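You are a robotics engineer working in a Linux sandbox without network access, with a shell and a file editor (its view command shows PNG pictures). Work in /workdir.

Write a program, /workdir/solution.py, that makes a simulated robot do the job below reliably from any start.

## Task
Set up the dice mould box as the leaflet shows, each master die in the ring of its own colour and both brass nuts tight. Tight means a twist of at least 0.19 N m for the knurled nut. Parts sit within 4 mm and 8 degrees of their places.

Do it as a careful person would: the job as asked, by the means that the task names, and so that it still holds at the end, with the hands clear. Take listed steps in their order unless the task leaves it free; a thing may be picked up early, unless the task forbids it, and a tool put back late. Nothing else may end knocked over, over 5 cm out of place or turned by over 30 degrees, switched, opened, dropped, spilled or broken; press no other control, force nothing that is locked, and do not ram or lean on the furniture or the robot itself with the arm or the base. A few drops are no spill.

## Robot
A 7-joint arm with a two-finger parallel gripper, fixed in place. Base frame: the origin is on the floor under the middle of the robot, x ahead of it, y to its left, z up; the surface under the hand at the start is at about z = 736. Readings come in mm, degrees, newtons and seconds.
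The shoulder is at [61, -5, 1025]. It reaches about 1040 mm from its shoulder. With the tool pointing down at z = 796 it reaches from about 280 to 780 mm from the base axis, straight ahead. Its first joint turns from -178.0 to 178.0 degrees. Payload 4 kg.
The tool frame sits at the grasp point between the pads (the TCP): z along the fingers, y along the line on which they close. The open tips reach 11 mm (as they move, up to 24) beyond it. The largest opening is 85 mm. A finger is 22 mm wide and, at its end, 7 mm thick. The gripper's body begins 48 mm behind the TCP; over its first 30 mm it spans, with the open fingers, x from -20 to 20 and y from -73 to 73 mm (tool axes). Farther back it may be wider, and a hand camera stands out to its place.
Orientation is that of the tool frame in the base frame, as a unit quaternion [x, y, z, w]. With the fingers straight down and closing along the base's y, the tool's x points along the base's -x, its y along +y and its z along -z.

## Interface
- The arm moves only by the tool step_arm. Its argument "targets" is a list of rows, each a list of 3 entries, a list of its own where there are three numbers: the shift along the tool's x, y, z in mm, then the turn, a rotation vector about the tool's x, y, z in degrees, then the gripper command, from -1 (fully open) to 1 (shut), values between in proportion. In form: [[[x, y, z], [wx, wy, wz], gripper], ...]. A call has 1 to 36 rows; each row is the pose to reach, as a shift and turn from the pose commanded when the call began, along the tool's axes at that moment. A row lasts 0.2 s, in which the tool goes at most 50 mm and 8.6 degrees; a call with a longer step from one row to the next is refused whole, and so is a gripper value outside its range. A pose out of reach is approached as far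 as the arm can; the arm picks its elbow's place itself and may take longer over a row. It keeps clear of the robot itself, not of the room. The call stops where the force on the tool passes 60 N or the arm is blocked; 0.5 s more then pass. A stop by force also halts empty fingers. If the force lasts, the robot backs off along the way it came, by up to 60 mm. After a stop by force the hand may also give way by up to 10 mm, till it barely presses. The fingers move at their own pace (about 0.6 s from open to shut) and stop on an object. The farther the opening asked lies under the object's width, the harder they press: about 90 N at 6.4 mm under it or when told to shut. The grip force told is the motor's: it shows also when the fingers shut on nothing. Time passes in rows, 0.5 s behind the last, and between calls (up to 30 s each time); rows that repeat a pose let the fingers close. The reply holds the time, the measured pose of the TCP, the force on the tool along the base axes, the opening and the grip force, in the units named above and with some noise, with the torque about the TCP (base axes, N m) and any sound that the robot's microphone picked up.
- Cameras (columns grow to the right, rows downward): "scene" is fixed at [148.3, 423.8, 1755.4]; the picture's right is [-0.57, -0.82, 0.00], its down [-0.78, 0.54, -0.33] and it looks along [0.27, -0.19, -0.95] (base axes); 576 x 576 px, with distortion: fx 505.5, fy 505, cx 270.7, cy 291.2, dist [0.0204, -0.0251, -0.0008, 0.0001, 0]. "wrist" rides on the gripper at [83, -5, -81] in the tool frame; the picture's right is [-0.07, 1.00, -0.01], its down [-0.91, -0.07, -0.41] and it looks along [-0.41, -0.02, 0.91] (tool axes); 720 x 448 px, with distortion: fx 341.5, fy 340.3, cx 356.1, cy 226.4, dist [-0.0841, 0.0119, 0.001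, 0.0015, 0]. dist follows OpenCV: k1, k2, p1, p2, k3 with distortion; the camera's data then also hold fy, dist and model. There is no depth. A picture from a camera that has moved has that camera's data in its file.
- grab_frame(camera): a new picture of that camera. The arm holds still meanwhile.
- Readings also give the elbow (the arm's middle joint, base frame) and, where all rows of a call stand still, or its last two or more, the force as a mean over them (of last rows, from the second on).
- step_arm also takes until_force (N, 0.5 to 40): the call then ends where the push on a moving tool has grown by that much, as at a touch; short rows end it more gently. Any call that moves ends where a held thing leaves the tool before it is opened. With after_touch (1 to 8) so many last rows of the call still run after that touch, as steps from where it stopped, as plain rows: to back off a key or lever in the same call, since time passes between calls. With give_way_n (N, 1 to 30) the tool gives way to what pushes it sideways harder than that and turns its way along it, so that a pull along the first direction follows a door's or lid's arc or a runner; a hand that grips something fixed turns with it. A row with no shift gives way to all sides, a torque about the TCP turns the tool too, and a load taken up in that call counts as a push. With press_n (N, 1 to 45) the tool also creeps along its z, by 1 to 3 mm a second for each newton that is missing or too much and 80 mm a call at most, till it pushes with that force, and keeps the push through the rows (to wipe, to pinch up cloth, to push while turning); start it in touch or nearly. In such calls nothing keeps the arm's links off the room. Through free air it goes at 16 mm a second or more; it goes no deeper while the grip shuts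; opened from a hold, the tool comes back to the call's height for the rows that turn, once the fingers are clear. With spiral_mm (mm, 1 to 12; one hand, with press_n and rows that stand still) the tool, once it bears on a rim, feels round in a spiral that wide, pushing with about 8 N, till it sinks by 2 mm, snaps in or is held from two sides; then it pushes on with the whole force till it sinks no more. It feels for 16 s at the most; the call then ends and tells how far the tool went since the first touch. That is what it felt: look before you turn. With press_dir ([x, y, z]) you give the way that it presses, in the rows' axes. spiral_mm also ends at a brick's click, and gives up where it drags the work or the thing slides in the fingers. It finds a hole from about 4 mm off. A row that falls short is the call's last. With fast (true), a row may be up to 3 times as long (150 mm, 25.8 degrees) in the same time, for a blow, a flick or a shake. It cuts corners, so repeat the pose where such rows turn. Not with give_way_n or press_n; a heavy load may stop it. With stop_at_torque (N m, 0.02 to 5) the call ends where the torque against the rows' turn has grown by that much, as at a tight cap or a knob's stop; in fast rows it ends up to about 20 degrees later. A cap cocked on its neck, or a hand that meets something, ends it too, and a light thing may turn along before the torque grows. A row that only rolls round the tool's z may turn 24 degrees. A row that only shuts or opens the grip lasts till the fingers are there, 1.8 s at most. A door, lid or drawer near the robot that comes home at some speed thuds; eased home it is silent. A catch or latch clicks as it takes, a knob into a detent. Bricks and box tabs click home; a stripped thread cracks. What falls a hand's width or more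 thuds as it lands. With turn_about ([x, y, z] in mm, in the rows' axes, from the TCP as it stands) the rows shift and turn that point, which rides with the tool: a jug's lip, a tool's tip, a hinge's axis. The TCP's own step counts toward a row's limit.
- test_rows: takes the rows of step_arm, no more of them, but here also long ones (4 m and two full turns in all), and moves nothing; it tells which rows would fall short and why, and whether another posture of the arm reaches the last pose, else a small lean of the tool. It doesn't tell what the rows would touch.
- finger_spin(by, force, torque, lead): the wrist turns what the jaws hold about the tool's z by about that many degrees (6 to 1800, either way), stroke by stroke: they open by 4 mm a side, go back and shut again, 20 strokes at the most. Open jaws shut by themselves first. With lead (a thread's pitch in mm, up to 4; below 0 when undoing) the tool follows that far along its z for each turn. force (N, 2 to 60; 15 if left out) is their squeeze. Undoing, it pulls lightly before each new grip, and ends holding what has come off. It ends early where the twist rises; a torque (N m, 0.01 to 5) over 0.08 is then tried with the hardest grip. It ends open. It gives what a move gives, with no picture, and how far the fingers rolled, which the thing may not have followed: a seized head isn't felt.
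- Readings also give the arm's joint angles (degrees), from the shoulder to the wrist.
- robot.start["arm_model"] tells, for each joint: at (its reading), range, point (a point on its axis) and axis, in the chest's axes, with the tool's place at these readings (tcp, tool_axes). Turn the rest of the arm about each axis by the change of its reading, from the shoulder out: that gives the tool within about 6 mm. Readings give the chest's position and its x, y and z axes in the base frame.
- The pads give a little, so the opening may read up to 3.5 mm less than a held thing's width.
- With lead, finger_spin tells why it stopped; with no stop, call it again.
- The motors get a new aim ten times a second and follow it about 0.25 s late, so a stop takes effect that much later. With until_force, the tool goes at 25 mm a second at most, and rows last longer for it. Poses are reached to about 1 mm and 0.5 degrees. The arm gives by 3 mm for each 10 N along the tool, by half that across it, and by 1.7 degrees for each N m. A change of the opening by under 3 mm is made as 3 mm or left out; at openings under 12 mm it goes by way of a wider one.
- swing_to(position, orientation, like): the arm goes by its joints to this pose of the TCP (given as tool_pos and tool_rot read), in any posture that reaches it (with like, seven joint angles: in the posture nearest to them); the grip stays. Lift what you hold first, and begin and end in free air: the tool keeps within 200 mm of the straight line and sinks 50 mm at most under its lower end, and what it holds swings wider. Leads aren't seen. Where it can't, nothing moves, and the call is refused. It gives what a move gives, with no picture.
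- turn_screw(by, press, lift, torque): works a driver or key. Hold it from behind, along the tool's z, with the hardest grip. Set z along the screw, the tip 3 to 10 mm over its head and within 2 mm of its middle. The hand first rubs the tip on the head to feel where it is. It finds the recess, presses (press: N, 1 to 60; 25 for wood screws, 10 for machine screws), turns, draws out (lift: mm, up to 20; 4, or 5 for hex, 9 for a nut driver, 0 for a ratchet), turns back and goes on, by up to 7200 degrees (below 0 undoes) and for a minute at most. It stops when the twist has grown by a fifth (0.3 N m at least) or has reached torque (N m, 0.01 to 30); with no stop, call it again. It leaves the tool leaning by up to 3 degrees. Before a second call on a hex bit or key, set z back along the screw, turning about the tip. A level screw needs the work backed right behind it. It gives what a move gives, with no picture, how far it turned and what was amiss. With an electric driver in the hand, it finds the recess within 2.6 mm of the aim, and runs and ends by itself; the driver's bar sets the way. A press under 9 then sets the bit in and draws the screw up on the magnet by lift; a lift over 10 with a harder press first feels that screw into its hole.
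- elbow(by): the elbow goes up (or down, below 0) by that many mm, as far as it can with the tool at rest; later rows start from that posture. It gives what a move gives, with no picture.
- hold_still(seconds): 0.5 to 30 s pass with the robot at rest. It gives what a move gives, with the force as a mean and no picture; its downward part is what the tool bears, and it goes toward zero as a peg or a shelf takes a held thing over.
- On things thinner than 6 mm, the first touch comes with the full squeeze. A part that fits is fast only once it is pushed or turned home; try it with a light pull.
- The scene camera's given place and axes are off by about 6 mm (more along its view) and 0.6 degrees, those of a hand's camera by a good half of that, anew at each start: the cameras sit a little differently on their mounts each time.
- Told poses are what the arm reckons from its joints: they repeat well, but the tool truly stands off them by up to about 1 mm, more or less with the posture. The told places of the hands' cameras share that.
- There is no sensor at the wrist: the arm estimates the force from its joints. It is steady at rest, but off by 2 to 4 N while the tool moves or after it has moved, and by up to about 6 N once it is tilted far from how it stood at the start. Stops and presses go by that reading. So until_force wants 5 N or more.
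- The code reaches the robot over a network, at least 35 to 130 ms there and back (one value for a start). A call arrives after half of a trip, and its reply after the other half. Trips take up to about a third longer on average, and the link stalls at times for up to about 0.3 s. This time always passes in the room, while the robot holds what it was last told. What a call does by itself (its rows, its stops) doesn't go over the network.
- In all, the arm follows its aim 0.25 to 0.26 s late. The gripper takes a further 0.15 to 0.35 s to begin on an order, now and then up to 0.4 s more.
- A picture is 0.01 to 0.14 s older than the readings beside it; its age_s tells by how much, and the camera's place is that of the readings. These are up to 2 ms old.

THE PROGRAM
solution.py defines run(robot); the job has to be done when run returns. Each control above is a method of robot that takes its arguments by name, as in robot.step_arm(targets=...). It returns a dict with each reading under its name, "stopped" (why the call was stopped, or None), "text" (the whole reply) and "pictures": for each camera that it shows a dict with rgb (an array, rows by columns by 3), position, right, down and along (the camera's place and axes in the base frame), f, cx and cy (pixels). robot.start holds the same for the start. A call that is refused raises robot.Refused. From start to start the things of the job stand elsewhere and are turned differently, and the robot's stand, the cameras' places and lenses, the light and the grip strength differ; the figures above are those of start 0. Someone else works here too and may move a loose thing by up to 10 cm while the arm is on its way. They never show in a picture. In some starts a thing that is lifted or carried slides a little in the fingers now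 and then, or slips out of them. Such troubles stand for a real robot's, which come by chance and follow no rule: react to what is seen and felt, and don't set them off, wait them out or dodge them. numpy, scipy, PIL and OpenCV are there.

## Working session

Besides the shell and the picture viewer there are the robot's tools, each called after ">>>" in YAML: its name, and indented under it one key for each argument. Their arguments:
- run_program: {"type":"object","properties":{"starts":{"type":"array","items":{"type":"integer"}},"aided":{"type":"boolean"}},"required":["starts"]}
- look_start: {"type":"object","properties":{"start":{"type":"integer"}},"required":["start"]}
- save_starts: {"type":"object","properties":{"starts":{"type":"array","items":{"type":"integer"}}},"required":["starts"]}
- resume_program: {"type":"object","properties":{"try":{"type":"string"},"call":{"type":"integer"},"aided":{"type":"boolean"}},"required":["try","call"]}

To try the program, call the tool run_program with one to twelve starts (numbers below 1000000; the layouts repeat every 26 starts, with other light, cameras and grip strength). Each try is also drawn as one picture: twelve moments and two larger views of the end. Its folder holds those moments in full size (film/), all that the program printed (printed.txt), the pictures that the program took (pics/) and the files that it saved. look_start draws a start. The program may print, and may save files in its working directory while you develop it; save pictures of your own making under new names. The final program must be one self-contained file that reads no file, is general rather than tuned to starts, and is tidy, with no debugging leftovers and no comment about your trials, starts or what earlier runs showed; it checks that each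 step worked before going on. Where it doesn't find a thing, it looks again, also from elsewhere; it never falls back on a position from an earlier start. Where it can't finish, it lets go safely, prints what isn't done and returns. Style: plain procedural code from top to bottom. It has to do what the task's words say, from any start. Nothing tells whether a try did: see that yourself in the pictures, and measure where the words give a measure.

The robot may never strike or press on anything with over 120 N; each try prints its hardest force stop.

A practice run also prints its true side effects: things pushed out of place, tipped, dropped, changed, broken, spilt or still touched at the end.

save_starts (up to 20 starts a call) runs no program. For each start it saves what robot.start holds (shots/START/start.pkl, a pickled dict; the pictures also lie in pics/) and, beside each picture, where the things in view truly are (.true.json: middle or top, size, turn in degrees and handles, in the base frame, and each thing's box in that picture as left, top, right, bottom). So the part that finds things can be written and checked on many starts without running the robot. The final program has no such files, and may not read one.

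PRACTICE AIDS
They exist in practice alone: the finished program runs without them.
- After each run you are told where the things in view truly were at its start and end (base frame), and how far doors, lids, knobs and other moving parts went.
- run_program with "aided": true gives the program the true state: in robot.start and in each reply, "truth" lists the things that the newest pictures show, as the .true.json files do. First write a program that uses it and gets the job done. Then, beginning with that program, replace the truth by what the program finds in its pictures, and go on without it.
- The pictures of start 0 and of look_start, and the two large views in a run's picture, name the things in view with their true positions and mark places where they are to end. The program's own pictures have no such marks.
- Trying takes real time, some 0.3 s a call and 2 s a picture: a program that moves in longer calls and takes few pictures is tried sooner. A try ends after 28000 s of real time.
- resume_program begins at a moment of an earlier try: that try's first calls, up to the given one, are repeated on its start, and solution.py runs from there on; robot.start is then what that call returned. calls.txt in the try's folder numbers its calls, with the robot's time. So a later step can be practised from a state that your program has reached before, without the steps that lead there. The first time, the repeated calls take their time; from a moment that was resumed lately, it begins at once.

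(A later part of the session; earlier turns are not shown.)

```bash
cd /workdir && wc -l src/*.py && cat src/a_head.py src/b_motion.py
```

```text
   59 src/a_head.py
  229 src/b_motion.py
  278 src/c_camera.py
  289 src/d_find.py
   98 src/e_plan.py
  224 src/f_handle.py
   97 src/g_nuts.py
   41 src/z_run.py
 1315 total
"""Sets up the dice mould box: dice, register cones, walls, clamp frame, nuts.

Lengths are in mm and angles in degrees. The kit's measures are nominal; its
scale, all places and the hand camera's mounting error are measured on the spot.
A pose is [x, y, z, roll, pitch, yaw, scale].
"""
from functools import lru_cache

import cv2
import numpy as np
from scipy.ndimage import gaussian_filter1d
from scipy.optimize import least_squares, linear_sum_assignment
from scipy.spatial import cKDTree
from scipy.spatial.transform import Rotation

UP = np.array([0.0, 0.0, 1.0])
arm = {}   # the last reading, the commanded pose and opening, what is held, the arm's measures
kit = {}   # what is known of the things on the table

# Half lengths and half widths, places on the plate, and heights.
PLATE = np.array([128.0, 68.0])
GROOVE = np.array([90.35, 52.4])
FRAME = np.array([126.0, 61.0])
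WINDOW = np.array([84.0, 46.0])
RACK = np.array([102.3, 85.0])
WALLS = {"long wall": 92.5, "short wall": 49.5}
SOCKETS = np.array([[36, 19], [0, 19], [-36, 19], [54, -20], [18, -20], [-18, -20], [-54, -20]], float)
CONE_HOLES = np.array([[77, 39], [-77, 39], [77, -39], [-77, -39]], float)
STUDS = np.array([[114, 0], [-114, 0]], float)
SLOTS = np.array([-63.0, -21.0, 21.0, 63.0])
PLATE_THICKNESS, RACK_THICKNESS, FRAME_THICKNESS = 18.0, 16.0, 8.0
STUD_HEIGHT, WALL_HEIGHT, FRAME_HEIGHT, SLOT_DEPTH = 66.0, 56.0, 54.0, 12.0

# The round parts: hue range and least saturation; radius and height along the body that is gripped and along the rest.
DICE = ("purple", "blue", "pink", "green", "yellow", "orange", "red")
HUES = {"purple": (248, 298, 0.3), "blue": (205, 246, 0.42), "pink": (300, 345, 0.22), "green": (72, 150, 0.3),
        "yellow": (36, 66, 0.45), "orange": (12, 35, 0.45), "red": (346, 371, 0.4), "nut": (34, 70, 0.4)}
PROFILES = {"die": (((11, 0), (11, 14)), ((3, 15), (9.5, 26), (9.5, 34), (3, 41))),
            "cone": (((6, 0), (6, 16), (3, 22)),),
            "nut": (((13.4, 8), (13.4, 18.5)), ((8, 0), (8, 8)))}
HEIGHTS = {"die": 42.0, "cone": 22.0, "nut": 18.5}

# For each shape: its width in the jaws, the lines along which the pads can bear on it,
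# how far above its underside they stay while it is fitted, and how deep it goes into its seat.
WIDTHS = {"die": 22.0, "cone": 12.0, "nut": 26.5, "long wall": 5.0, "short wall": 5.0, "frame": 12.0}
HANDLES = {"die": [((0, 0, 0), (0, 0, 14))], "cone": [((0, 0, 0), (0, 0, 16))], "nut": [((0, 0, 8), (0, 0, 18.5))],
           "long wall": [((x, 0, 36), (x, 0, 56)) for x in (0, -20, 20)],
           "short wall": [((x, 0, 36), (x, 0, 56)) for x in (-19, 19)],
           "frame": [((0, y, 0), (0, y, 12)) for y in (-54, 54)]}
PAD_HEIGHTS = {"die": 7.5, "cone": 7.5, "nut": 8.5, "long wall": 36.0, "short wall": 38.0, "frame": 9.5}
SEAT_DEPTHS = {"die": 6.0, "cone": 6.0, "nut": 6.0, "long wall": 10.0, "short wall": 10.0, "frame": 20.0}

CLEAR_HEIGHT = 145.0
STROKE = 288.0
TIGHT = 0.42


class Setback(Exception):
    """A step did not work out."""


# ---------------------------------------------------------------- poses and shapes

def wrap(angle, period=360):
    return (angle + period / 2) % period - period / 2


def turn(rotvec):
    return cv2.Rodrigues(np.radians(np.asarray(rotvec, float)))[0]


def along(heading):
    return turn([0, 0, heading])[:, 0]


def azimuth(vector):
    return np.degrees(np.arctan2(vector[1], vector[0]))


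def axes_of(pose):
    return turn([0, 0, pose[5]]) @ turn([pose[3], pose[4], 0])


def pose_from(origin, axes):
    _, _, z, w = Rotation.from_matrix(axes).as_quat()
    yaw = wrap(2 * azimuth([w, z]))
    return np.r_[origin, Rotation.from_matrix(turn([0, 0, -yaw]) @ axes).as_rotvec(degrees=True)[:2], yaw, kit["scale"]]


def placed(pose, points):
    return np.asarray(points, float) * pose[6] @ axes_of(pose).T + pose[:3]


def on_plate(place):
    """The pose of a place, [x, y, z, yaw], on the plate."""
    return np.r_[placed(kit["plate"], place[:3]), 0, 0, kit["plate"][5] + place[3], kit["scale"]]


def shape_of(kind):
    return "die" if kind in DICE else kind


def block(low, high, step=(5, 5, 14)):
    """Points that fill a box."""
    ticks = [np.linspace(a, b, int(np.ceil((b - a) / gap)) + 1) for a, b, gap in zip(low, high, step)]
    return np.stack(np.meshgrid(*ticks), -1).reshape(-1, 3)


def box_corners(low, high):
    return np.array([[x, y, z] for x in (low[0], high[0]) for y in (low[1], high[1]) for z in (low[2], high[2])], float)


def circle_edges(centre, radius, height=0.0, count=24):
    """Points along a circle and its outward normals, as rows of six."""
    angles = np.arange(count) * 2 * np.pi / count
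    normals = np.c_[np.cos(angles), np.sin(angles), np.zeros(count)]
    return np.c_[normals * radius + [centre[0], centre[1], height], normals]


def rectangle_edges(half, step=4.0):
    rows = []
    for sign in (1, -1):
        rows += [[sign * half[0], y, 0, sign, 0, 0] for y in np.linspace(3 - half[1], half[1] - 3, int(2 * half[1] / step))]
        rows += [[x, sign * half[1], 0, 0, sign, 0] for x in np.linspace(3 - half[0], half[0] - 3, int(2 * half[0] / step))]
    return np.array(rows, float)


def turned_body(profile):
    return np.vstack([circle_edges((0, 0), radius, height, 48)[:, :3] for radius, height in profile])


@lru_cache(maxsize=None)
def pieces(kind):
    """A part as convex clouds of points. Its origin is the middle of its underside, or of the frame's top face."""
    if kind in WALLS:
        return [block((-WALLS[kind], -2.5, 0), (WALLS[kind], 2.5, WALL_HEIGHT))]
    if kind == "frame":
        half = [block((WINDOW[0], -FRAME[1], -FRAME_THICKNESS), (*FRAME, 0)),
                block((-WINDOW[0], WINDOW[1], -FRAME_THICKNESS), (WINDOW[0], FRAME[1], 0)), block((-25, 48, 0), (25, 60, 12))]
        return half + [piece * [-1, -1, 1] for piece in half]
    return [turned_body(profile) for profile in PROFILES[shape_of(kind)]]


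def body(kind, pose):
    return placed(pose, np.vstack(pieces(kind)))


# ---------------------------------------------------------------- the arm

def hand(heading, tilt=0.0):
    """Tool axes with the camera on the side of heading and the fingers swung that way by tilt."""
    return turn([0, 0, heading]) @ turn([0, -tilt, 0]) @ np.diag([1.0, -1.0, -1.0])


def bearing(point):
    return azimuth(point[:3] - arm["shoulder"])


def tool_pose():
    reading = arm["reading"]
    return np.array(reading["tool_pos"], float), Rotation.from_quat(reading["tool_rot"]).as_matrix()


def tip_reach(opening):
    """How far the finger tips stand beyond the TCP."""
    return np.sqrt(57.0 ** 2 - (opening / 2 - 6) ** 2) - 33


def hand_boxes(opening):
    """Boxes round the fingers (the first six), the gripper's body and the camera, in tool axes."""
    tip, half = tip_reach(opening), opening / 2
    boxes = []
    for width, inner, outer, front, back in ((11, 0, 7.5, 0, 38), (8, 0, 14, 9, 46), (20, -4, 33, 46, 75)):
        boxes.append(([-width, half + inner, tip - back], [width, half + outer, tip - front]))
        boxes.append(([-width, -half - outer, tip - back], [width, -half - inner, tip - front]))
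    boxes += [([-20, -73, -78], [20, 73, -48]), ([-48, -65, -260], [48, 65, -70]), ([40, -35, -150], [112, 35, -65])]
    return np.array(boxes, float)


def learn_arm(start):
    model = start["arm_model"]
    points = np.array(model["point"]) + start["chest position"]
    chain = np.array([points[1], points[3], points[5], np.add(model["tcp"], start["chest position"])])
    arm.update(reading=start, opening=85.0, held=None, mount_error=np.zeros(6), mount_doubt=6.0, balance=np.ones(3),
               limits=np.array(model["range"]), shoulder=np.r_[points[0, :2], points[1, 2]],
               links=np.linalg.norm(np.diff(chain, axis=0), axis=1))
    arm["aim"] = position, axes = tool_pose()
    picture = start["pictures"]["wrist"]
    arm["focal"] = picture["f"]
    arm["camera"] = axes.T @ (picture["position"] - position)
    arm["camera_axes"] = axes.T @ np.array([picture["right"], picture["down"], picture["along"]]).T


def posture(position, axes, spare=8):
    """Elbow-up joint angles for a tool pose, or None if it is out of easy reach."""
    upper, fore, palm = arm["links"]
    wrist = position - palm * axes[:, 2]
    offset = wrist - arm["shoulder"]
    span = np.linalg.norm(offset)
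    if not abs(upper - fore) + spare < span < upper + fore - spare:
        return None
    elbow = np.arccos((span ** 2 - upper ** 2 - fore ** 2) / (2 * upper * fore))
    lean = np.arccos(offset[2] / span) - np.arctan2(fore * np.sin(elbow), upper + fore * np.cos(elbow))
    forearm = turn([0, 0, bearing(wrist)]) @ turn([0, np.degrees(lean + elbow), 0])
    rest = forearm.T @ axes @ turn([0, 0, 180])
    joints = np.r_[bearing(wrist), np.degrees([lean, 0, elbow, -np.arctan2(rest[1, 2], rest[0, 2]),
                                               np.arccos(rest[2, 2]), -np.arctan2(rest[2, 1], -rest[2, 0])])]
    inside = (joints > arm["limits"][:, 0] + spare / 2) & (joints < arm["limits"][:, 1] - spare / 2)
    return joints if inside.all() and joints[5] > spare + 4 and abs(joints[6]) < 168 - spare else None


def take_reading(reading, aim):
    """Note the reply to a move; True if the move reached its aim."""
    arm["reading"] = reading
    arrived = not reading["stopped"] and "out of reach" not in reading["text"]
    arm["aim"] = aim if arrived else tool_pose()
    if arm["held"] and reading["gripper_width"] < arm["held"]["width"] - 3 and \
            (reading["grip_force"] < 5 or reading["gripper_width"] < 2):
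        kit["doubtful"].append(held_pose()[:3])
        arm["held"] = None
        raise Setback("it slipped out of the fingers")
    return arrived


def held_pose():
    position, axes = tool_pose()
    return pose_from(position + axes @ arm["held"]["origin"], axes @ arm["held"]["axes"])


def step(robot, moves, **options):
    """One step_arm call with these shifts and turns along the tool's axes; True if it ran to its end."""
    position, axes = arm["aim"]
    grip = float(np.clip(1 - arm["opening"] / 42.5, -1, 1))
    rows = [[shift.tolist(), twist.tolist(), grip] for shift, twist in np.array(moves, float)]
    return take_reading(robot.step_arm(targets=rows, **options), (position + axes @ rows[-1][0], axes @ turn(rows[-1][1])))


def glide(robot, position, axes=None, pace=30.0, **options):
    """Straight move, by pace mm a row; True if it ran to its end."""
    while True:
        origin, old_axes = arm["aim"]
        shift = old_axes.T @ (position - origin)
        twist = np.zeros(3) if axes is None else Rotation.from_matrix(old_axes.T @ axes).as_rotvec(degrees=True)
        count = int(max(np.linalg.norm(shift) / pace, np.linalg.norm(twist) / 8)) + 1
        arrived = step(robot, [(shift * row / count, twist * row / count) for row in range(1, min(count, 36) + 1)], **options)
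        if count <= 36 or not arrived:
            return arrived


def roll(robot, angle, sink=0.0, pace=23.0, **options):
    """Turn about the tool's own axis (clockwise from above) and sink along it; True if it ran to its end."""
    parts = np.linspace(0, 1, int(abs(angle) / pace) + 2)[1:]
    return step(robot, [(UP * sink * part, UP * angle * part) for part in parts], **options)


def set_jaws(robot, opening):
    arm["opening"] = max(opening, 0.0)
    roll(robot, 0)
    return arm["reading"]["gripper_width"]


def swing(robot, position, axes):
    """Move by the joints into the elbow-up posture, or else in a straight line."""
    joints = posture(position, axes, 2)
    try:
        return joints is not None and take_reading(robot.swing_to(
            position=position.tolist(), orientation=Rotation.from_matrix(axes).as_quat().tolist(), like=joints.tolist()), (position, axes))
    except robot.Refused:
        say('# REFUSED swing', joints)
        return glide(robot, position, axes)


def raised(position, axes, level):
    """The place above position at that level, drawn in as far as the reach demands."""
    above = np.r_[position[:2], max(position[2], level)]
    inward = -along(bearing(position))
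    return next((above + inward * shift for shift in range(0, 200, 5) if posture(above + inward * shift, axes, 4) is not None), above)


def travel(robot, position, axes):
    """Go up clear of everything on the table, across, and down to the pose."""
    level = kit["table"] + CLEAR_HEIGHT + (30 if arm["held"] and arm["held"]["part"]["kind"] in WALLS else 0)
    start, old_axes = arm["aim"]
    above = raised(position, axes, level)
    arrived = start[2] > level - 5 or glide(robot, raised(start, old_axes, level))
    arrived = arrived and swing(robot, above, axes)
    if not (arrived and (np.allclose(above, position) or glide(robot, position, axes))):
        raise Setback("the arm did not get there")
```

```bash
cd /workdir && cat src/c_camera.py src/d_find.py
```

```text
# ---------------------------------------------------------------- the hand camera

def snapshot(robot):
    picture = robot.grab_frame(camera="wrist")["pictures"]["wrist"]
    view = dict(picture, rgb=(picture["rgb"] * arm["balance"]).astype(np.float32),
                open=np.ones(picture["rgb"].shape[:2], np.float32))
    position, axes = tool_pose()
    return masked(view, [box_corners(low - arm["mount_doubt"], high + arm["mount_doubt"]) @ axes.T + position
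                         for low, high in hand_boxes(arm["reading"]["gripper_width"])[:6]])


def masked(view, clouds):
    """The view without what these convex bodies hide."""
    hidden = np.zeros(view["open"].shape, np.uint8)
    for cloud in clouds:
        cv2.fillConvexPoly(hidden, cv2.convexHull(project(view, cloud).round().astype(np.int32)), 1)
    return dict(view, open=view["open"] * (1 - hidden))


def camera_pose(view):
    axes = np.array([view["right"], view["down"], view["along"]]).T
    return view["position"] + axes @ arm["mount_error"][:3], axes @ turn(arm["mount_error"][3:])


def project(view, points):
    origin, axes = camera_pose(view)
    local = (points - origin) @ axes
    x, y = (np.clip(local[..., i] / np.maximum(local[..., 2], 1), -2, 2) for i in (0, 1))
    k1, k2, p1, p2, k3 = view["dist"]
    r2 = np.minimum(x * x + y * y, 2.5)
    gain = 1 + r2 * (k1 + r2 * (k2 + r2 * k3))
    return np.stack([view["f"] * (x * gain + 2 * p1 * x * y + p2 * (r2 + 2 * x * x)) + view["cx"],
                     view["fy"] * (y * gain + p1 * (r2 + 2 * y * y) + 2 * p2 * x * y) + view["cy"]], -1)


def unproject(view, pixels, height):
    """The points at this height that the pixels show."""
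    lens = np.array([[view["f"], 0, view["cx"]], [0, view["fy"], view["cy"]], [0, 0, 1]])
    flat = cv2.undistortPoints(np.array(pixels, float).reshape(-1, 1, 2), lens, np.array(view["dist"], float))[:, 0]
    origin, axes = camera_pose(view)
    rays = np.c_[flat, np.ones(len(flat))] @ axes.T
    return origin + rays * (height - origin[2]) / np.minimum(rays[:, 2:], -0.05)


def sample(image, pixels):
    pixels = pixels.astype(np.float32)
    return cv2.remap(image, pixels[..., 0], pixels[..., 1], cv2.INTER_LINEAR)


def viewpoint(target, distance, heading, pitch):
    """The tool pose from which the camera looks at target, pitch degrees off the vertical."""
    sight = arm["camera_axes"][:, 2]
    axes = hand(heading, pitch + np.degrees(np.arctan2(-sight[0], sight[2])))
    return target - axes @ (arm["camera"] + sight * distance), axes


# ---------------------------------------------------------------- colours

def ramp(value, low, high):
    return np.clip((value - low) / (high - low), 0, 1).astype(np.float32)


def hsv(view):
    if "hsv" not in view:
        view["hsv"] = cv2.split(cv2.cvtColor(cv2.GaussianBlur(view["rgb"], (0, 0), 0.8), cv2.COLOR_RGB2HSV))
    return view["hsv"]


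def hue_within(view, low, high, blur=3):
    return ramp(-abs(wrap(hsv(view)[0] - (low + high) / 2)), (low - high) / 2 - blur, (low - high) / 2 + blur)


def greyness(view):
    return view["rgb"].min(axis=2)


def warmth(view):
    return view["rgb"][..., 0] - view["rgb"][..., 1:].mean(axis=2)


def plate_colour(view):
    _, saturation, value = hsv(view)
    return ramp(-saturation, -0.16, -0.08) * ramp(value / kit["mat_value"], 0.8, 1.1)


def mat_colour(view):
    _, saturation, value = hsv(view)
    return hue_within(view, kit["mat_hue"] - 40, kit["mat_hue"] + 30) * ramp(saturation, 0.04, 0.08) * \
        ramp(value / kit["mat_value"], 0.15, 0.25)


def part_colour(view, kind):
    _, saturation, value = hsv(view)
    if kind == "cone":
        around = cv2.medianBlur(np.clip(value, 0, 255).astype(np.uint8), 61) + 1.0
        return ramp(-value / around, -0.7, -0.5) * ramp(-saturation * value / around, -0.17, -0.1)
    if kind == "green":
        _, green, blue = cv2.split(cv2.GaussianBlur(view["rgb"], (0, 0), 0.8))
        return hue_within(view, 72, 150) * ramp((green - blue) / (green + 5) - kit["mat_tint"], 0.12, 0.26)
    low, high, pale = HUES[kind]
    return hue_within(view, low, high) * ramp(saturation, pale - 0.08, pale + 0.08)


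def ring_colour(view):
    return ramp(hsv(view)[1], 0.12, 0.4)


def frame_colour(view):
    return hue_within(view, 8, 40) * ramp(hsv(view)[1], 0.55, 0.68)


def rack_colour(view):
    _, saturation, value = hsv(view)
    return hue_within(view, 5, 65) * ramp(saturation, 0.1, 0.18) * ramp(-saturation, -0.68, -0.58) * \
        ramp(value / kit["mat_value"], 0.9, 1.2)


# ---------------------------------------------------------------- fitting shapes to pictures

def top_view(views, colour, centre, half, cell):
    """How much of a colour lies round centre, seen from above: 1 for all, -1 for none, 0 where unseen."""
    steps = np.arange(-half, half + cell / 2, cell)
    grid = np.stack([*np.meshgrid(steps, steps), np.zeros((len(steps), len(steps)))], -1) + centre
    total, seen = 0, 0
    for view in views:
        pixels = project(view, grid)
        total = total + sample((2 * colour(view) - 1) * view["open"], pixels)
        seen = seen + sample(view["open"], pixels)
    return grid, total / np.maximum(seen, 1)


def search(views, colour, pattern, size, centre, radius, cell, yaws, scales):
    """The pose within radius of centre at which a flat pattern agrees best, and that agreement."""
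    rim = int(size / cell)
    grid, picture = top_view(views, colour, centre, radius + rim * cell, cell)
    x, y = np.meshgrid(np.arange(-rim, rim + 1) * cell, np.arange(-rim, rim + 1) * cell)
    best = (None, -1.0)
    for yaw in yaws:
        cos, sin, _ = along(yaw)
        for scale in scales:
            template = pattern((x * cos + y * sin) / scale, (y * cos - x * sin) / scale).astype(np.float32)
            _, score, _, (column, row) = cv2.minMaxLoc(cv2.matchTemplate(picture, template / abs(template).sum(), cv2.TM_CCORR))
            if score > best[1]:
                best = np.r_[grid[row + rim, column + rim], 0, 0, yaw, scale], score
    return best


def within(x, y, half):
    return 1.0 * ((abs(x) < half[0]) & (abs(y) < half[1]))


def plate_pattern(x, y):
    groove = within(x, y, GROOVE + 3) - within(x, y, GROOVE - 3)
    return 2 * within(x, y, PLATE) - within(x, y, PLATE + 14) - 2 * groove - within(x, y, (70, 35))


def ring_pattern(x, y):
    off = abs(np.min([np.hypot(x - a, y - b) for a, b in SOCKETS], axis=0) - 13.4)
    return 1.0 * (off < 1.6) - 1.0 * ((off > 2.2) & (off < 3.8))


def frame_pattern(x, y):
    return 2 * (within(x, y, FRAME) - within(x, y, WINDOW)) - within(x, y, FRAME + 12) + within(x, y, WINDOW - 12)


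def rack_pattern(x, y):
    return 2 * within(x, y, RACK) - within(x, y, RACK + 16) - 0.7 * within(x, y, RACK - 16)


def hollow(edges):
    return edges * [1, 1, 1, -1, -1, -1]


def slab_outline(view, pose, edges, thickness):
    """A slab's outline runs along its underside wherever the camera sees its side."""
    eye = (camera_pose(view)[0] - pose[:3]) @ axes_of(pose) / pose[6]
    facing = ((eye - edges[:, :3]) * edges[:, 3:]).sum(axis=1) > 0
    return edges - np.outer(facing, [0, 0, thickness, 0, 0, 0])


def plate_edges(view, pose):
    return np.vstack([rectangle_edges(PLATE), hollow(rectangle_edges(GROOVE + 2.75)), rectangle_edges(GROOVE - 2.75)] +
                     [hollow(circle_edges(socket, 14.9)) for socket in SOCKETS])


def frame_edges(view, pose):
    edges = np.vstack([rectangle_edges(FRAME, 3), hollow(rectangle_edges(WINDOW, 3))] +
                      [hollow(circle_edges(stud, 3.6, count=12)) for stud in STUDS])
    return slab_outline(view, pose, edges[abs(edges[:, 0]) > 38], FRAME_THICKNESS)


def rack_edges(view, pose):
    return slab_outline(view, pose, rectangle_edges(RACK), RACK_THICKNESS)


def pad_edges():
    """The outline of the wide open pads in tool axes, as rows of point, normal and tangent."""
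    return np.array([[-11, y, z, -1, 0, 0, 0, 0, 1] for y in (-42.9, 42.9) for z in np.linspace(-17, 7, 20)] +
                    [[x, y, 10.7, 0, 0, 1, 1, 0, 0] for y in (-42.9, 42.9) for x in np.linspace(-7, 7, 20)])


def hull_edges(view, pose, cloud, count=60):
    """The outline of a convex body, as rows of point, normal and tangent."""
    pixels = project(view, placed(pose, cloud)).astype(np.float32)
    ring = cv2.convexHull(pixels, returnPoints=False)[:, 0]
    ring = np.r_[ring, ring[0]]
    way = np.r_[0, np.cumsum(np.linalg.norm(np.diff(pixels[ring], axis=0), axis=1) + 1e-6)]
    stops = np.interp((np.arange(count) + 0.5) / count * way[-1], way, np.arange(len(ring)))
    sides = np.diff(cloud[ring], axis=0)[stops.astype(int)]
    points = cloud[ring][stops.astype(int)] + sides * (stops % 1)[:, None]
    return np.c_[points, points - cloud.mean(axis=0), sides]


def round_edges(view, pose, kind):
    """The outline of a cone, a nut's head or what a die leaves in view of its foot."""
    edges = hull_edges(view, pose, pieces(kind)[0])
    if kind not in DICE:
        return edges
    sights = edges[:, :3] - (camera_pose(view)[0] - pose[:3]) @ axes_of(pose) / pose[6]
    off_head = np.linalg.norm(np.cross(sights, edges[:, :3] - [0, 0, 30]), axis=1) / np.linalg.norm(sights, axis=1)
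    return edges[off_head >= min(12.5, np.quantile(off_head, 0.7))]


def find_edges(view, image, pose, edges, reach):
    """Where the image falls most steeply within reach pixels of each edge point."""
    pose = view.get("anchor", pose)
    tangents = np.cross(edges[:, 3:], UP) if edges.shape[1] == 6 else edges[:, 6:]
    pixels = project(view, placed(pose, edges[:, :3]))
    normals = (project(view, placed(pose, edges[:, :3] + 0.1 * tangents)) - pixels)[:, ::-1] * [1, -1]
    outward = project(view, placed(pose, edges[:, :3] + 0.1 * edges[:, 3:6])) - pixels
    normals *= (np.sign((normals * outward).sum(axis=1)) / (np.linalg.norm(normals, axis=1) + 1e-9))[:, None]
    steps = np.arange(-reach - 2, reach + 2.01, 0.25)
    probes = pixels[:, None] + normals[:, None] * steps[:, None]
    aside = normals[:, None, ::-1] * [1, -1]
    profile = sum(sample(image, probes + aside * shift) for shift in (-1, 0, 1)) / 3
    fall = -4 * gaussian_filter1d(profile, 3, axis=1, order=1)
    index = np.arange(len(edges))
    peak = 8 + fall[:, 8:-8].argmax(axis=1)
    before, top, after = (fall[index, peak + shift] for shift in (-1, 0, 1))
    good = (top > before) & (top >= after) & (top > 2.0) & (sample(view["open"], probes)[index, peak] > 0.99)
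    good &= ((probes[:, [0, -1]] > 1) & (probes[:, [0, -1]] < np.array(image.shape[::-1]) - 2)).all(axis=(1, 2))
    offset = steps[peak] + 0.125 * (after - before) / np.maximum(2 * top - before - after, 1e-6)
    visible = sample(view["open"], pixels[None])[0] > 0.99
    return edges[good, :6], (pixels + normals * offset[:, None])[good], normals[good], edges[visible, :6]


def fit(views, shade, edges_of, guess, spread, reaches=(5, 3, 2), calibrate=False):
    """Refine a pose (and, to calibrate, the camera's mount) on the edges of shade(view).

    spread tells how far each value of the guess may be off; 0 fixes it.
    Returns the pose and the share of the visible outline that was found, lengthwise and crosswise.
    """
    images = [shade(view) for view in views]
    start = np.r_[guess, arm["mount_error"]]
    spread = np.r_[spread, np.array([5, 5, 5, 0.6, 0.6, 0.6]) * calibrate]
    free = np.eye(len(start))[spread > 0] * spread
    change = np.zeros(len(free))
    for reach in reaches:
        pose = (start + change @ free)[:7]
        found = [find_edges(view, image, pose, edges_of(view, pose), reach) for view, image in zip(views, images)]

        def misses(trial):
            values = start + trial @ free
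            arm["mount_error"] = values[7:]
            return np.concatenate([((project(view, placed(view.get("anchor", values), edges[:, :3])) - pixels) * normals).sum(axis=1)
                                   for view, (edges, pixels, normals, _) in zip(views, found)])

        for _ in range(6):
            miss = misses(change)
            slopes = np.array([misses(change + 0.01 * step) - miss for step in np.eye(len(free))]) / 0.01
            weighted = slopes / (1 + (miss / (0.25 * reach)) ** 2)
            change = change - np.linalg.solve(weighted @ slopes.T + np.eye(len(free)), weighted @ miss + change)
        fitting = abs(misses(change)) < 1
    hits, visible = (np.bincount(abs(edges[:, 3]) > abs(edges[:, 4]), minlength=2) for edges in
                     (np.vstack([item[0] for item in found])[fitting], np.vstack([item[3] for item in found])))
    return (start + change @ free)[:7], min(hits.sum() / max(visible.sum(), 10), *((hits + 4) / (visible + 4)))


# ---------------------------------------------------------------- finding things

def look_round(robot, shift):
    """Pictures of the whole work area, along a near and a far arc."""
    views = []
    for side, reach, pitch in ((-36, 440, -8), (0, 440, -8), (36, 440, -8), (42, 720, 14), (14, 720, 14), (-14, 720, 14), (-42, 720, 14)):
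        heading = bearing(kit["middle"]) + side + shift
        target = np.r_[(arm["shoulder"] + along(heading) * (reach + shift))[:2], kit["table"]]
        travel(robot, *viewpoint(target, 1.25 * arm["focal"], heading, pitch))
        views.append(snapshot(robot))
    return views


def look_at(robot, point, distance, side=0):
    """A picture of this point from as straight above as the arm allows."""
    for pitch in (0, 10, -10, 20, -20, 30, -30, 40):
        tool = viewpoint(point, distance * arm["focal"] / 350, bearing(point) + side, pitch)
        if posture(*tool) is not None:
            travel(robot, *tool)
            return snapshot(robot)
    raise Setback("it is out of the camera's reach")


def learn_light(views):
    """Balance the colours on the whitest things in view and note the mat's colour."""
    colours = np.concatenate([view["rgb"][::3, ::3].reshape(-1, 3) for view in views])
    white = np.median(colours[colours.min(axis=1) >= np.quantile(colours.min(axis=1), 0.98)], axis=0)
    for values in [arm["balance"], colours] + [view["rgb"] for view in views]:
        values *= white.mean() / white
    hue, saturation, value = cv2.cvtColor(colours[None], cv2.COLOR_RGB2HSV)[0].T
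    mat = (hue > 95) & (hue < 205) & (saturation > 0.12)
    kit.update(mat_hue=np.median(hue[mat]), mat_value=np.median(value[mat]), mat_rgb=np.median(colours[mat], axis=0),
               mat_tint=max(np.median(1 - colours[mat, 2] / colours[mat, 1]), 0.1))


def spot_parts(view):
    """The dice, cones and nuts that stand out from the mat in a picture, as (kind, foot point, fitness)."""
    mat, eye, scale = mat_colour(view), camera_pose(view)[0], kit["scale"]
    clear = cv2.erode(view["open"], np.ones((5, 5), np.uint8), borderValue=0)
    parts = []
    for colour in DICE + ("cone",):
        mask = (part_colour(view, "nut" if colour == "yellow" else colour) * view["open"] > 0.5).astype(np.uint8)
        mask = cv2.morphologyEx(mask, cv2.MORPH_OPEN, np.ones((3, 3), np.uint8))
        mask = cv2.morphologyEx(mask, cv2.MORPH_CLOSE, np.ones((5, 5), np.uint8))
        for contour in cv2.findContours(mask, cv2.RETR_EXTERNAL, cv2.CHAIN_APPROX_NONE)[0]:
            if len(contour) < 10 or not clear[contour[:, 0, 1], contour[:, 0, 0]].all():
                continue
            blob = cv2.fillConvexPoly(np.zeros_like(mask), cv2.convexHull(contour), 1)
            points = unproject(view, np.argwhere(blob)[:, ::-1], kit["table"] + HEIGHTS[shape_of(colour)] * scale * 0.45)
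            middle = points.mean(axis=0)
            sight = (middle - eye) / np.linalg.norm(middle - eye)
            _, width, length = 4 * np.sqrt(abs(np.linalg.eigvalsh(np.cov(np.cross(points, sight).T)))) / scale
            kind = "nut" if colour == "yellow" and width > 24.5 else colour
            usual = WIDTHS[shape_of(kind)]
            border = cv2.dilate(blob, np.ones((13, 13), np.uint8)) > cv2.dilate(blob, np.ones((5, 5), np.uint8))
            on_mat = mat[border].mean()
            if 0.65 * usual < width < 1.35 * usual and length < usual + HEIGHTS[shape_of(kind)] and on_mat > 0.55:
                parts.append((kind, np.r_[middle[:2], kit["table"]], on_mat - abs(width / usual - 1) - sight[2]))
    return parts


def note_parts(views, examined):
    """Add the small parts that these pictures show and that are not known yet."""
    for kind, point, fitness in sorted((part for view in views for part in spot_parts(view)), key=lambda part: -part[2]):
        if 200 < np.linalg.norm((point - arm["shoulder"])[:2]) < 1000 and \
                all(np.linalg.norm(point - part["pose"][:3]) > 18 for part in kit["loose"] if part["kind"] != "frame"):
            kit["loose"].append(dict(kind=kind, pose=pose_from(point, np.eye(3)), fitness=fitness, examined=examined))


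def note_mat(views):
    """Note the places well inside the mat and within easy reach."""
    grid, mat = top_view(views, mat_colour, np.r_[kit["middle"][:2], kit["table"]], 600, 10)
    mat = cv2.morphologyEx((mat > 0).astype(np.uint8), cv2.MORPH_CLOSE, np.ones((7, 7), np.uint8))
    reach = np.linalg.norm((grid - arm["shoulder"])[..., :2], axis=2)
    kit["mat"] = grid[(cv2.erode(mat, np.ones((13, 13), np.uint8)) > 0) & (reach > 400) & (reach < 670)]


def calibrate(views, rough):
    """Fit the plate and the camera's mount to pictures from several sides; None if they disagree."""
    marks = np.c_[SOCKETS, np.zeros(len(SOCKETS))]
    seen = [project(view, placed(search([view], ring_colour, ring_pattern, 85, rough[:3], 20, 1, rough[5] + np.arange(-2, 3),
                                        rough[6] + np.arange(-0.06, 0.07, 0.015))[0], marks)) for view in views]

    def misses(values):
        arm["mount_error"] = np.r_[values[5:], 0, 0, 0]
        points = placed(np.r_[values[:3], 0, 0, values[3:5]], marks)
        return np.concatenate([(project(view, points) - pixels).ravel() for view, pixels in zip(views, seen)] + [values[5:] / 3])

    values = least_squares(misses, np.r_[rough[[0, 1, 2, 5, 6]], 0, 0, 0], loss="soft_l1").x
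    right, down, sight = arm["camera_axes"].T
    pads = [dict(view, position=arm["camera"], right=right, down=down, along=sight, open=np.ones_like(view["open"]),
                 anchor=np.r_[np.zeros(6), 1]) for view in views]
    pose, share = fit(views + pads, lambda view: -view["rgb"][..., 1] if "anchor" in view else greyness(view),
                      lambda view, pose: pad_edges() if "anchor" in view else plate_edges(view, pose),
                      np.r_[values[:3], 0, 0, values[3:5]], [5, 5, 5, 0.1, 0.1, 2, 0.03], (6, 4, 2.5, 2), True)
    return pose if share > 0.7 else None


def find_plate(robot, views):
    """Locate the plate, and on it the camera's mount, the kit's scale and the table's height."""
    rough, _ = search(views, plate_colour, plate_pattern, 170, kit["middle"] + UP * PLATE_THICKNESS, 550, 3,
                      range(0, 180, 4), (0.94, 1.0))
    close = [look_at(robot, rough[:3], 290)]
    scales = np.arange(0.85, 1.12, 0.025)
    rough, _ = search(close, plate_colour, plate_pattern, 170, rough[:3], 120, 2.5, rough[5] + np.arange(-30, 31, 2), scales)
    rough, _ = search(close, ring_colour, ring_pattern, 85, rough[:3], 7, 1, rough[5] + np.r_[-3:4, 177:184], scales)
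    for side, pitch, distance in ((-140, -10, 190), (-80, -4, 210), (-30, -28, 200), (60, 6, 230), (130, -24, 210)):
        tool = viewpoint(rough[:3], distance * arm["focal"] / 330, bearing(rough) + side, pitch)
        if posture(*tool) is not None:
            travel(robot, raised(*tool, kit["table"] + CLEAR_HEIGHT - 20), tool[1])
            close.append(snapshot(robot))
    pose = calibrate(close, rough) if len(close) > 2 else None
    if pose is None:
        arm["mount_error"] = np.zeros(6)
        raise Setback("the plate was not found")
    kit.update(plate=pose, scale=pose[6], table=pose[2] - PLATE_THICKNESS * pose[6], rings=ring_colours(close, pose))
    kit["middle"][2] = kit["table"]
    arm["mount_doubt"] = 1.0


def ring_colours(views, pose):
    """The colour of the ring round each socket."""
    rings = np.array([placed(pose, circle_edges(socket, 13.4)[:, :3]) for socket in SOCKETS])
    colours = np.median(np.hstack([sample(view["rgb"], project(view, rings)) for view in views]), axis=1)
    hues = cv2.cvtColor(colours[None], cv2.COLOR_RGB2HSV)[0, :, :1]
    _, order = linear_sum_assignment(wrap(hues - [np.mean(HUES[colour][:2]) for colour in DICE]) ** 2)
    return [DICE[index] for index in order]


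def find_slab(robot, kind, rough, radius):
    """Locate the rack or the frame from straight above a rough pose; None if it is not there."""
    colour, pattern, edges, thickness = {"rack": (rack_colour, rack_pattern, rack_edges, RACK_THICKNESS),
                                         "frame": (frame_colour, frame_pattern, frame_edges, FRAME_THICKNESS)}[kind]
    centre = np.r_[rough[:2], kit["table"] + thickness * kit["scale"]]
    view = look_at(robot, centre, 330)
    pose, _ = search([view], colour, pattern, 160, centre, radius, 3, range(0, 180, 3), [kit["scale"]])
    pose, _ = search([view], colour, pattern, 160, pose[:3], 8, 1, pose[5] + np.arange(-3, 4), [kit["scale"]])
    pose, share = fit([view], warmth, edges, pose, [3, 3, 0.3, 0, 0, 2, 0], (6, 3, 2))
    say('#', kind, pose, share)
    return (pose if share > 0.5 else None), view


def find_walls(robot, views):
    """Locate the rack and the walls in its slots."""
    rough, _ = search(views, rack_colour, rack_pattern, 170, kit["middle"] + UP * RACK_THICKNESS, 550, 3,
                      range(0, 180, 4), [kit["scale"]])
    rack, view = find_slab(robot, "rack", rough, 50)
    if rack is None:
        return
    ends = np.array([[[x, y, z] for x in np.r_[-84:-66, 66:84] for z in (0, WALL_HEIGHT - SLOT_DEPTH)] for y in SLOTS])
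    wood = sample(warmth(view), project(view, placed(rack, ends))).mean(axis=1)
    say('# wood', wood)
    kit["rack"] = rack
    for rank, slot in enumerate(SLOTS[np.argsort(wood)]):
        kit["loose"].append(dict(kind="long wall" if rank < 2 else "short wall", fitness=1, examined=True,
                                 pose=np.r_[placed(rack, [0, slot, -SLOT_DEPTH]), rack[3:]]))


def find_frame(robot, views):
    rough, _ = search(views, frame_colour, frame_pattern, 170, kit["middle"] + UP * FRAME_THICKNESS, 550, 3,
                      range(0, 180, 4), [kit["scale"]])
    pose, _ = find_slab(robot, "frame", rough, 130)
    if pose is not None:
        kit["loose"].append(dict(kind="frame", pose=pose, fitness=1, examined=True))


def survey(robot):
    """Look over the whole table, from another side each time, for whatever is not known yet."""
    views = look_round(robot, (0, 13, -13, 26, -26)[kit["surveys"] % 5])
    kit["surveys"] += 1
    first = "plate" not in kit
    if first:
        learn_light(views)
        find_plate(robot, views)
        note_mat(views)
    note_parts(views, first)
    if "rack" not in kit:
        find_walls(robot, views)
    if all(part["kind"] != "frame" for part in kit["loose"] + kit["fitted"]):
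        find_frame(robot, views)


def without_parts(view, parts):
    """The view without these fitted parts and what the hand holds."""
    things = [(part["kind"], on_plate(part["place"])) for part in parts]
    things += [(arm["held"]["part"]["kind"], held_pose())] if arm["held"] else []
    return masked(view, [placed(pose, piece) for kind, pose in things for piece in pieces(kind)])


def track_plate(view, guess):
    """Correct the plate's pose by a picture; False if it is not about where it was expected."""
    pose, share = fit([without_parts(view, kit["fitted"])], greyness, plate_edges, guess, [3, 3, 0.3, 0, 0, 1, 0], (7, 4, 2))
    say('# plate', (pose - guess)[[0, 1, 2, 5]], round(share, 2))
    if share > 0.5:
        kit["plate"][[0, 1, 5]] = pose[[0, 1, 5]]
    return share > 0.5


def find_plate_again(robot):
    """Find the plate after it has been moved, by the frame if that covers it."""
    covered = any(part["kind"] == "frame" for part in kit["fitted"])
    colour, pattern, height = (frame_colour, frame_pattern, FRAME_HEIGHT) if covered else (plate_colour, plate_pattern, 0)
    pose = on_plate([0, 0, height, 0])
    for side in (0, 60, -60):
        view = look_at(robot, pose[:3], 400, side)
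        views = [without_parts(view, [])]
        pose, _ = search(views, colour, pattern, 160, pose[:3], 140, 2.5, kit["plate"][5] + np.arange(-60, 61, 3), [kit["scale"]])
        pose, _ = search(views, colour, pattern, 160, pose[:3], 8, 1, pose[5] + np.arange(-3, 4), [kit["scale"]])
        if track_plate(view, np.r_[pose[:2], kit["plate"][2:5], pose[5:]]):
            return
    raise Setback("the plate was not found again")


def floor_at(point):
    """The height of the flat surface under a point."""
    slabs = [(kit["plate"], PLATE, (0, 0))] + [(kit[name], RACK, (0, 0)) for name in kit if name == "rack"]
    slabs += [(part["pose"], FRAME, WINDOW) for part in kit["loose"] if part["kind"] == "frame"]
    slabs += [(on_plate(part["place"]), FRAME, WINDOW) for part in kit["fitted"] if part["kind"] == "frame"]
    heights = [kit["table"]]
    for pose, outer, inner in slabs:
        x, y, _ = (point[:3] - pose[:3]) @ axes_of(pose) / pose[6]
        heights += [pose[2]] if within(x, y, outer) > within(x, y, inner) else []
    return max(heights)


def match_silhouette(views, kind, poses, radius):
    """Of these poses, each slid by up to radius, the one whose silhouette agrees best, and that agreement."""
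    cell, rim = 0.7, 70
    centre = body(kind, poses[0]).mean(axis=0)
    plans = [top_view([view], lambda view: part_colour(view, kind), centre, (int(radius / cell) + rim) * cell, cell) for view in views]
    best = (None, -1.0)
    for pose in poses:
        scores = 0
        for view, (grid, picture) in zip(views, plans):
            eye = camera_pose(view)[0]
            inside = np.zeros((2 * rim + 1, 2 * rim + 1), np.float32)
            for piece in pieces(kind):
                rays = placed(pose, piece) - eye
                shadow = eye + rays * (centre[2] - eye[2]) / rays[:, 2:] - centre
                cv2.fillConvexPoly(inside, cv2.convexHull((shadow[:, :2] / cell + rim).round().astype(np.int32)), 1)
            template = 2 * inside - cv2.dilate(inside, np.ones((11, 11), np.uint8))
            scores = scores + cv2.matchTemplate(picture, template / abs(template).sum() / len(views), cv2.TM_CCORR)
        _, score, _, (column, row) = cv2.minMaxLoc(scores)
        if score > best[1]:
            best = np.r_[pose[:3] + grid[row + rim, column + rim] - centre, pose[3:]], score
    return best


def contrast(view, kind, pose, backdrop):
    """A picture in which this part is light and the backdrop, lit or shaded, is dark."""
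    if kind == "cone":
        return -view["rgb"][..., 1]
    inner = placed(pose, pieces(kind)[0] * [0.6, 0.6, 1])
    colour = np.median(sample(view["rgb"], project(view, inner)[None])[0], axis=0)
    weights = colour - backdrop * (colour @ backdrop) / (backdrop @ backdrop)
    return view["rgb"] @ (1.5 * weights / (np.linalg.norm(weights) + 1e-6)).astype(np.float32)


def locate(views, kind, poses, radius):
    """The exact pose of a round part that lies about in one of these poses; None if it does not."""
    rough, agreement = match_silhouette(views, kind, poses, radius)
    backdrop = kit["mat_rgb"] if floor_at(rough) == kit["table"] else np.ones(3)
    leeway = 8 if abs(axes_of(rough)[2, 2]) < 0.95 else 0
    pose, share = fit(views, lambda view: contrast(view, kind, rough, backdrop),
                      lambda view, pose: round_edges(view, pose, kind), rough, [2, 2, 0.3 + leeway / 8, 0, leeway, leeway, 0], (6, 3, 2))
    say('# locate', kind, pose[:6], 'moved', (pose - poses[0])[:2], 'fit', (pose - rough)[:2], 'agree %.2f share %.2f' % (agreement, share))
    return pose if agreement > 0.35 and share > 0.5 else None


def examine(robot, part):
    """Find out from several sides how a round part stands or lies; None if it is not there."""
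    kind = part["kind"]
    middle = body(kind, part["pose"]).mean(axis=0)
    views = []
    for side, pitch in ((-50, 25), (50, 25), (0, -25), (0, 0), (-25, 35), (25, 35), (0, 15)):
        tool = viewpoint(middle, 260, bearing(middle) + side, pitch)
        if len(views) < 3 and posture(*tool) is not None:
            travel(robot, raised(*tool, kit["table"] + CLEAR_HEIGHT - 10), tool[1])
            views.append(without_parts(snapshot(robot), [other for other in kit["fitted"] if other["kind"] == kind]))
    pitches = (58, 90) if kind == "nut" else (90,)
    poses = []
    for pitch, yaw in [(0, 0), (180, 0)][:1 + (kind == "nut")] + [(pitch, yaw) for pitch in pitches for yaw in range(0, 360, 12)]:
        pose = np.r_[0, 0, 0, 0, pitch, yaw, kit["scale"]]
        points = body(kind, pose)
        pose[:3] = np.r_[(middle - points.mean(axis=0))[:2], floor_at(middle) - points[:, 2].min()]
        poses.append(pose)
    return locate(views, kind, poses, 22) if views else None
```

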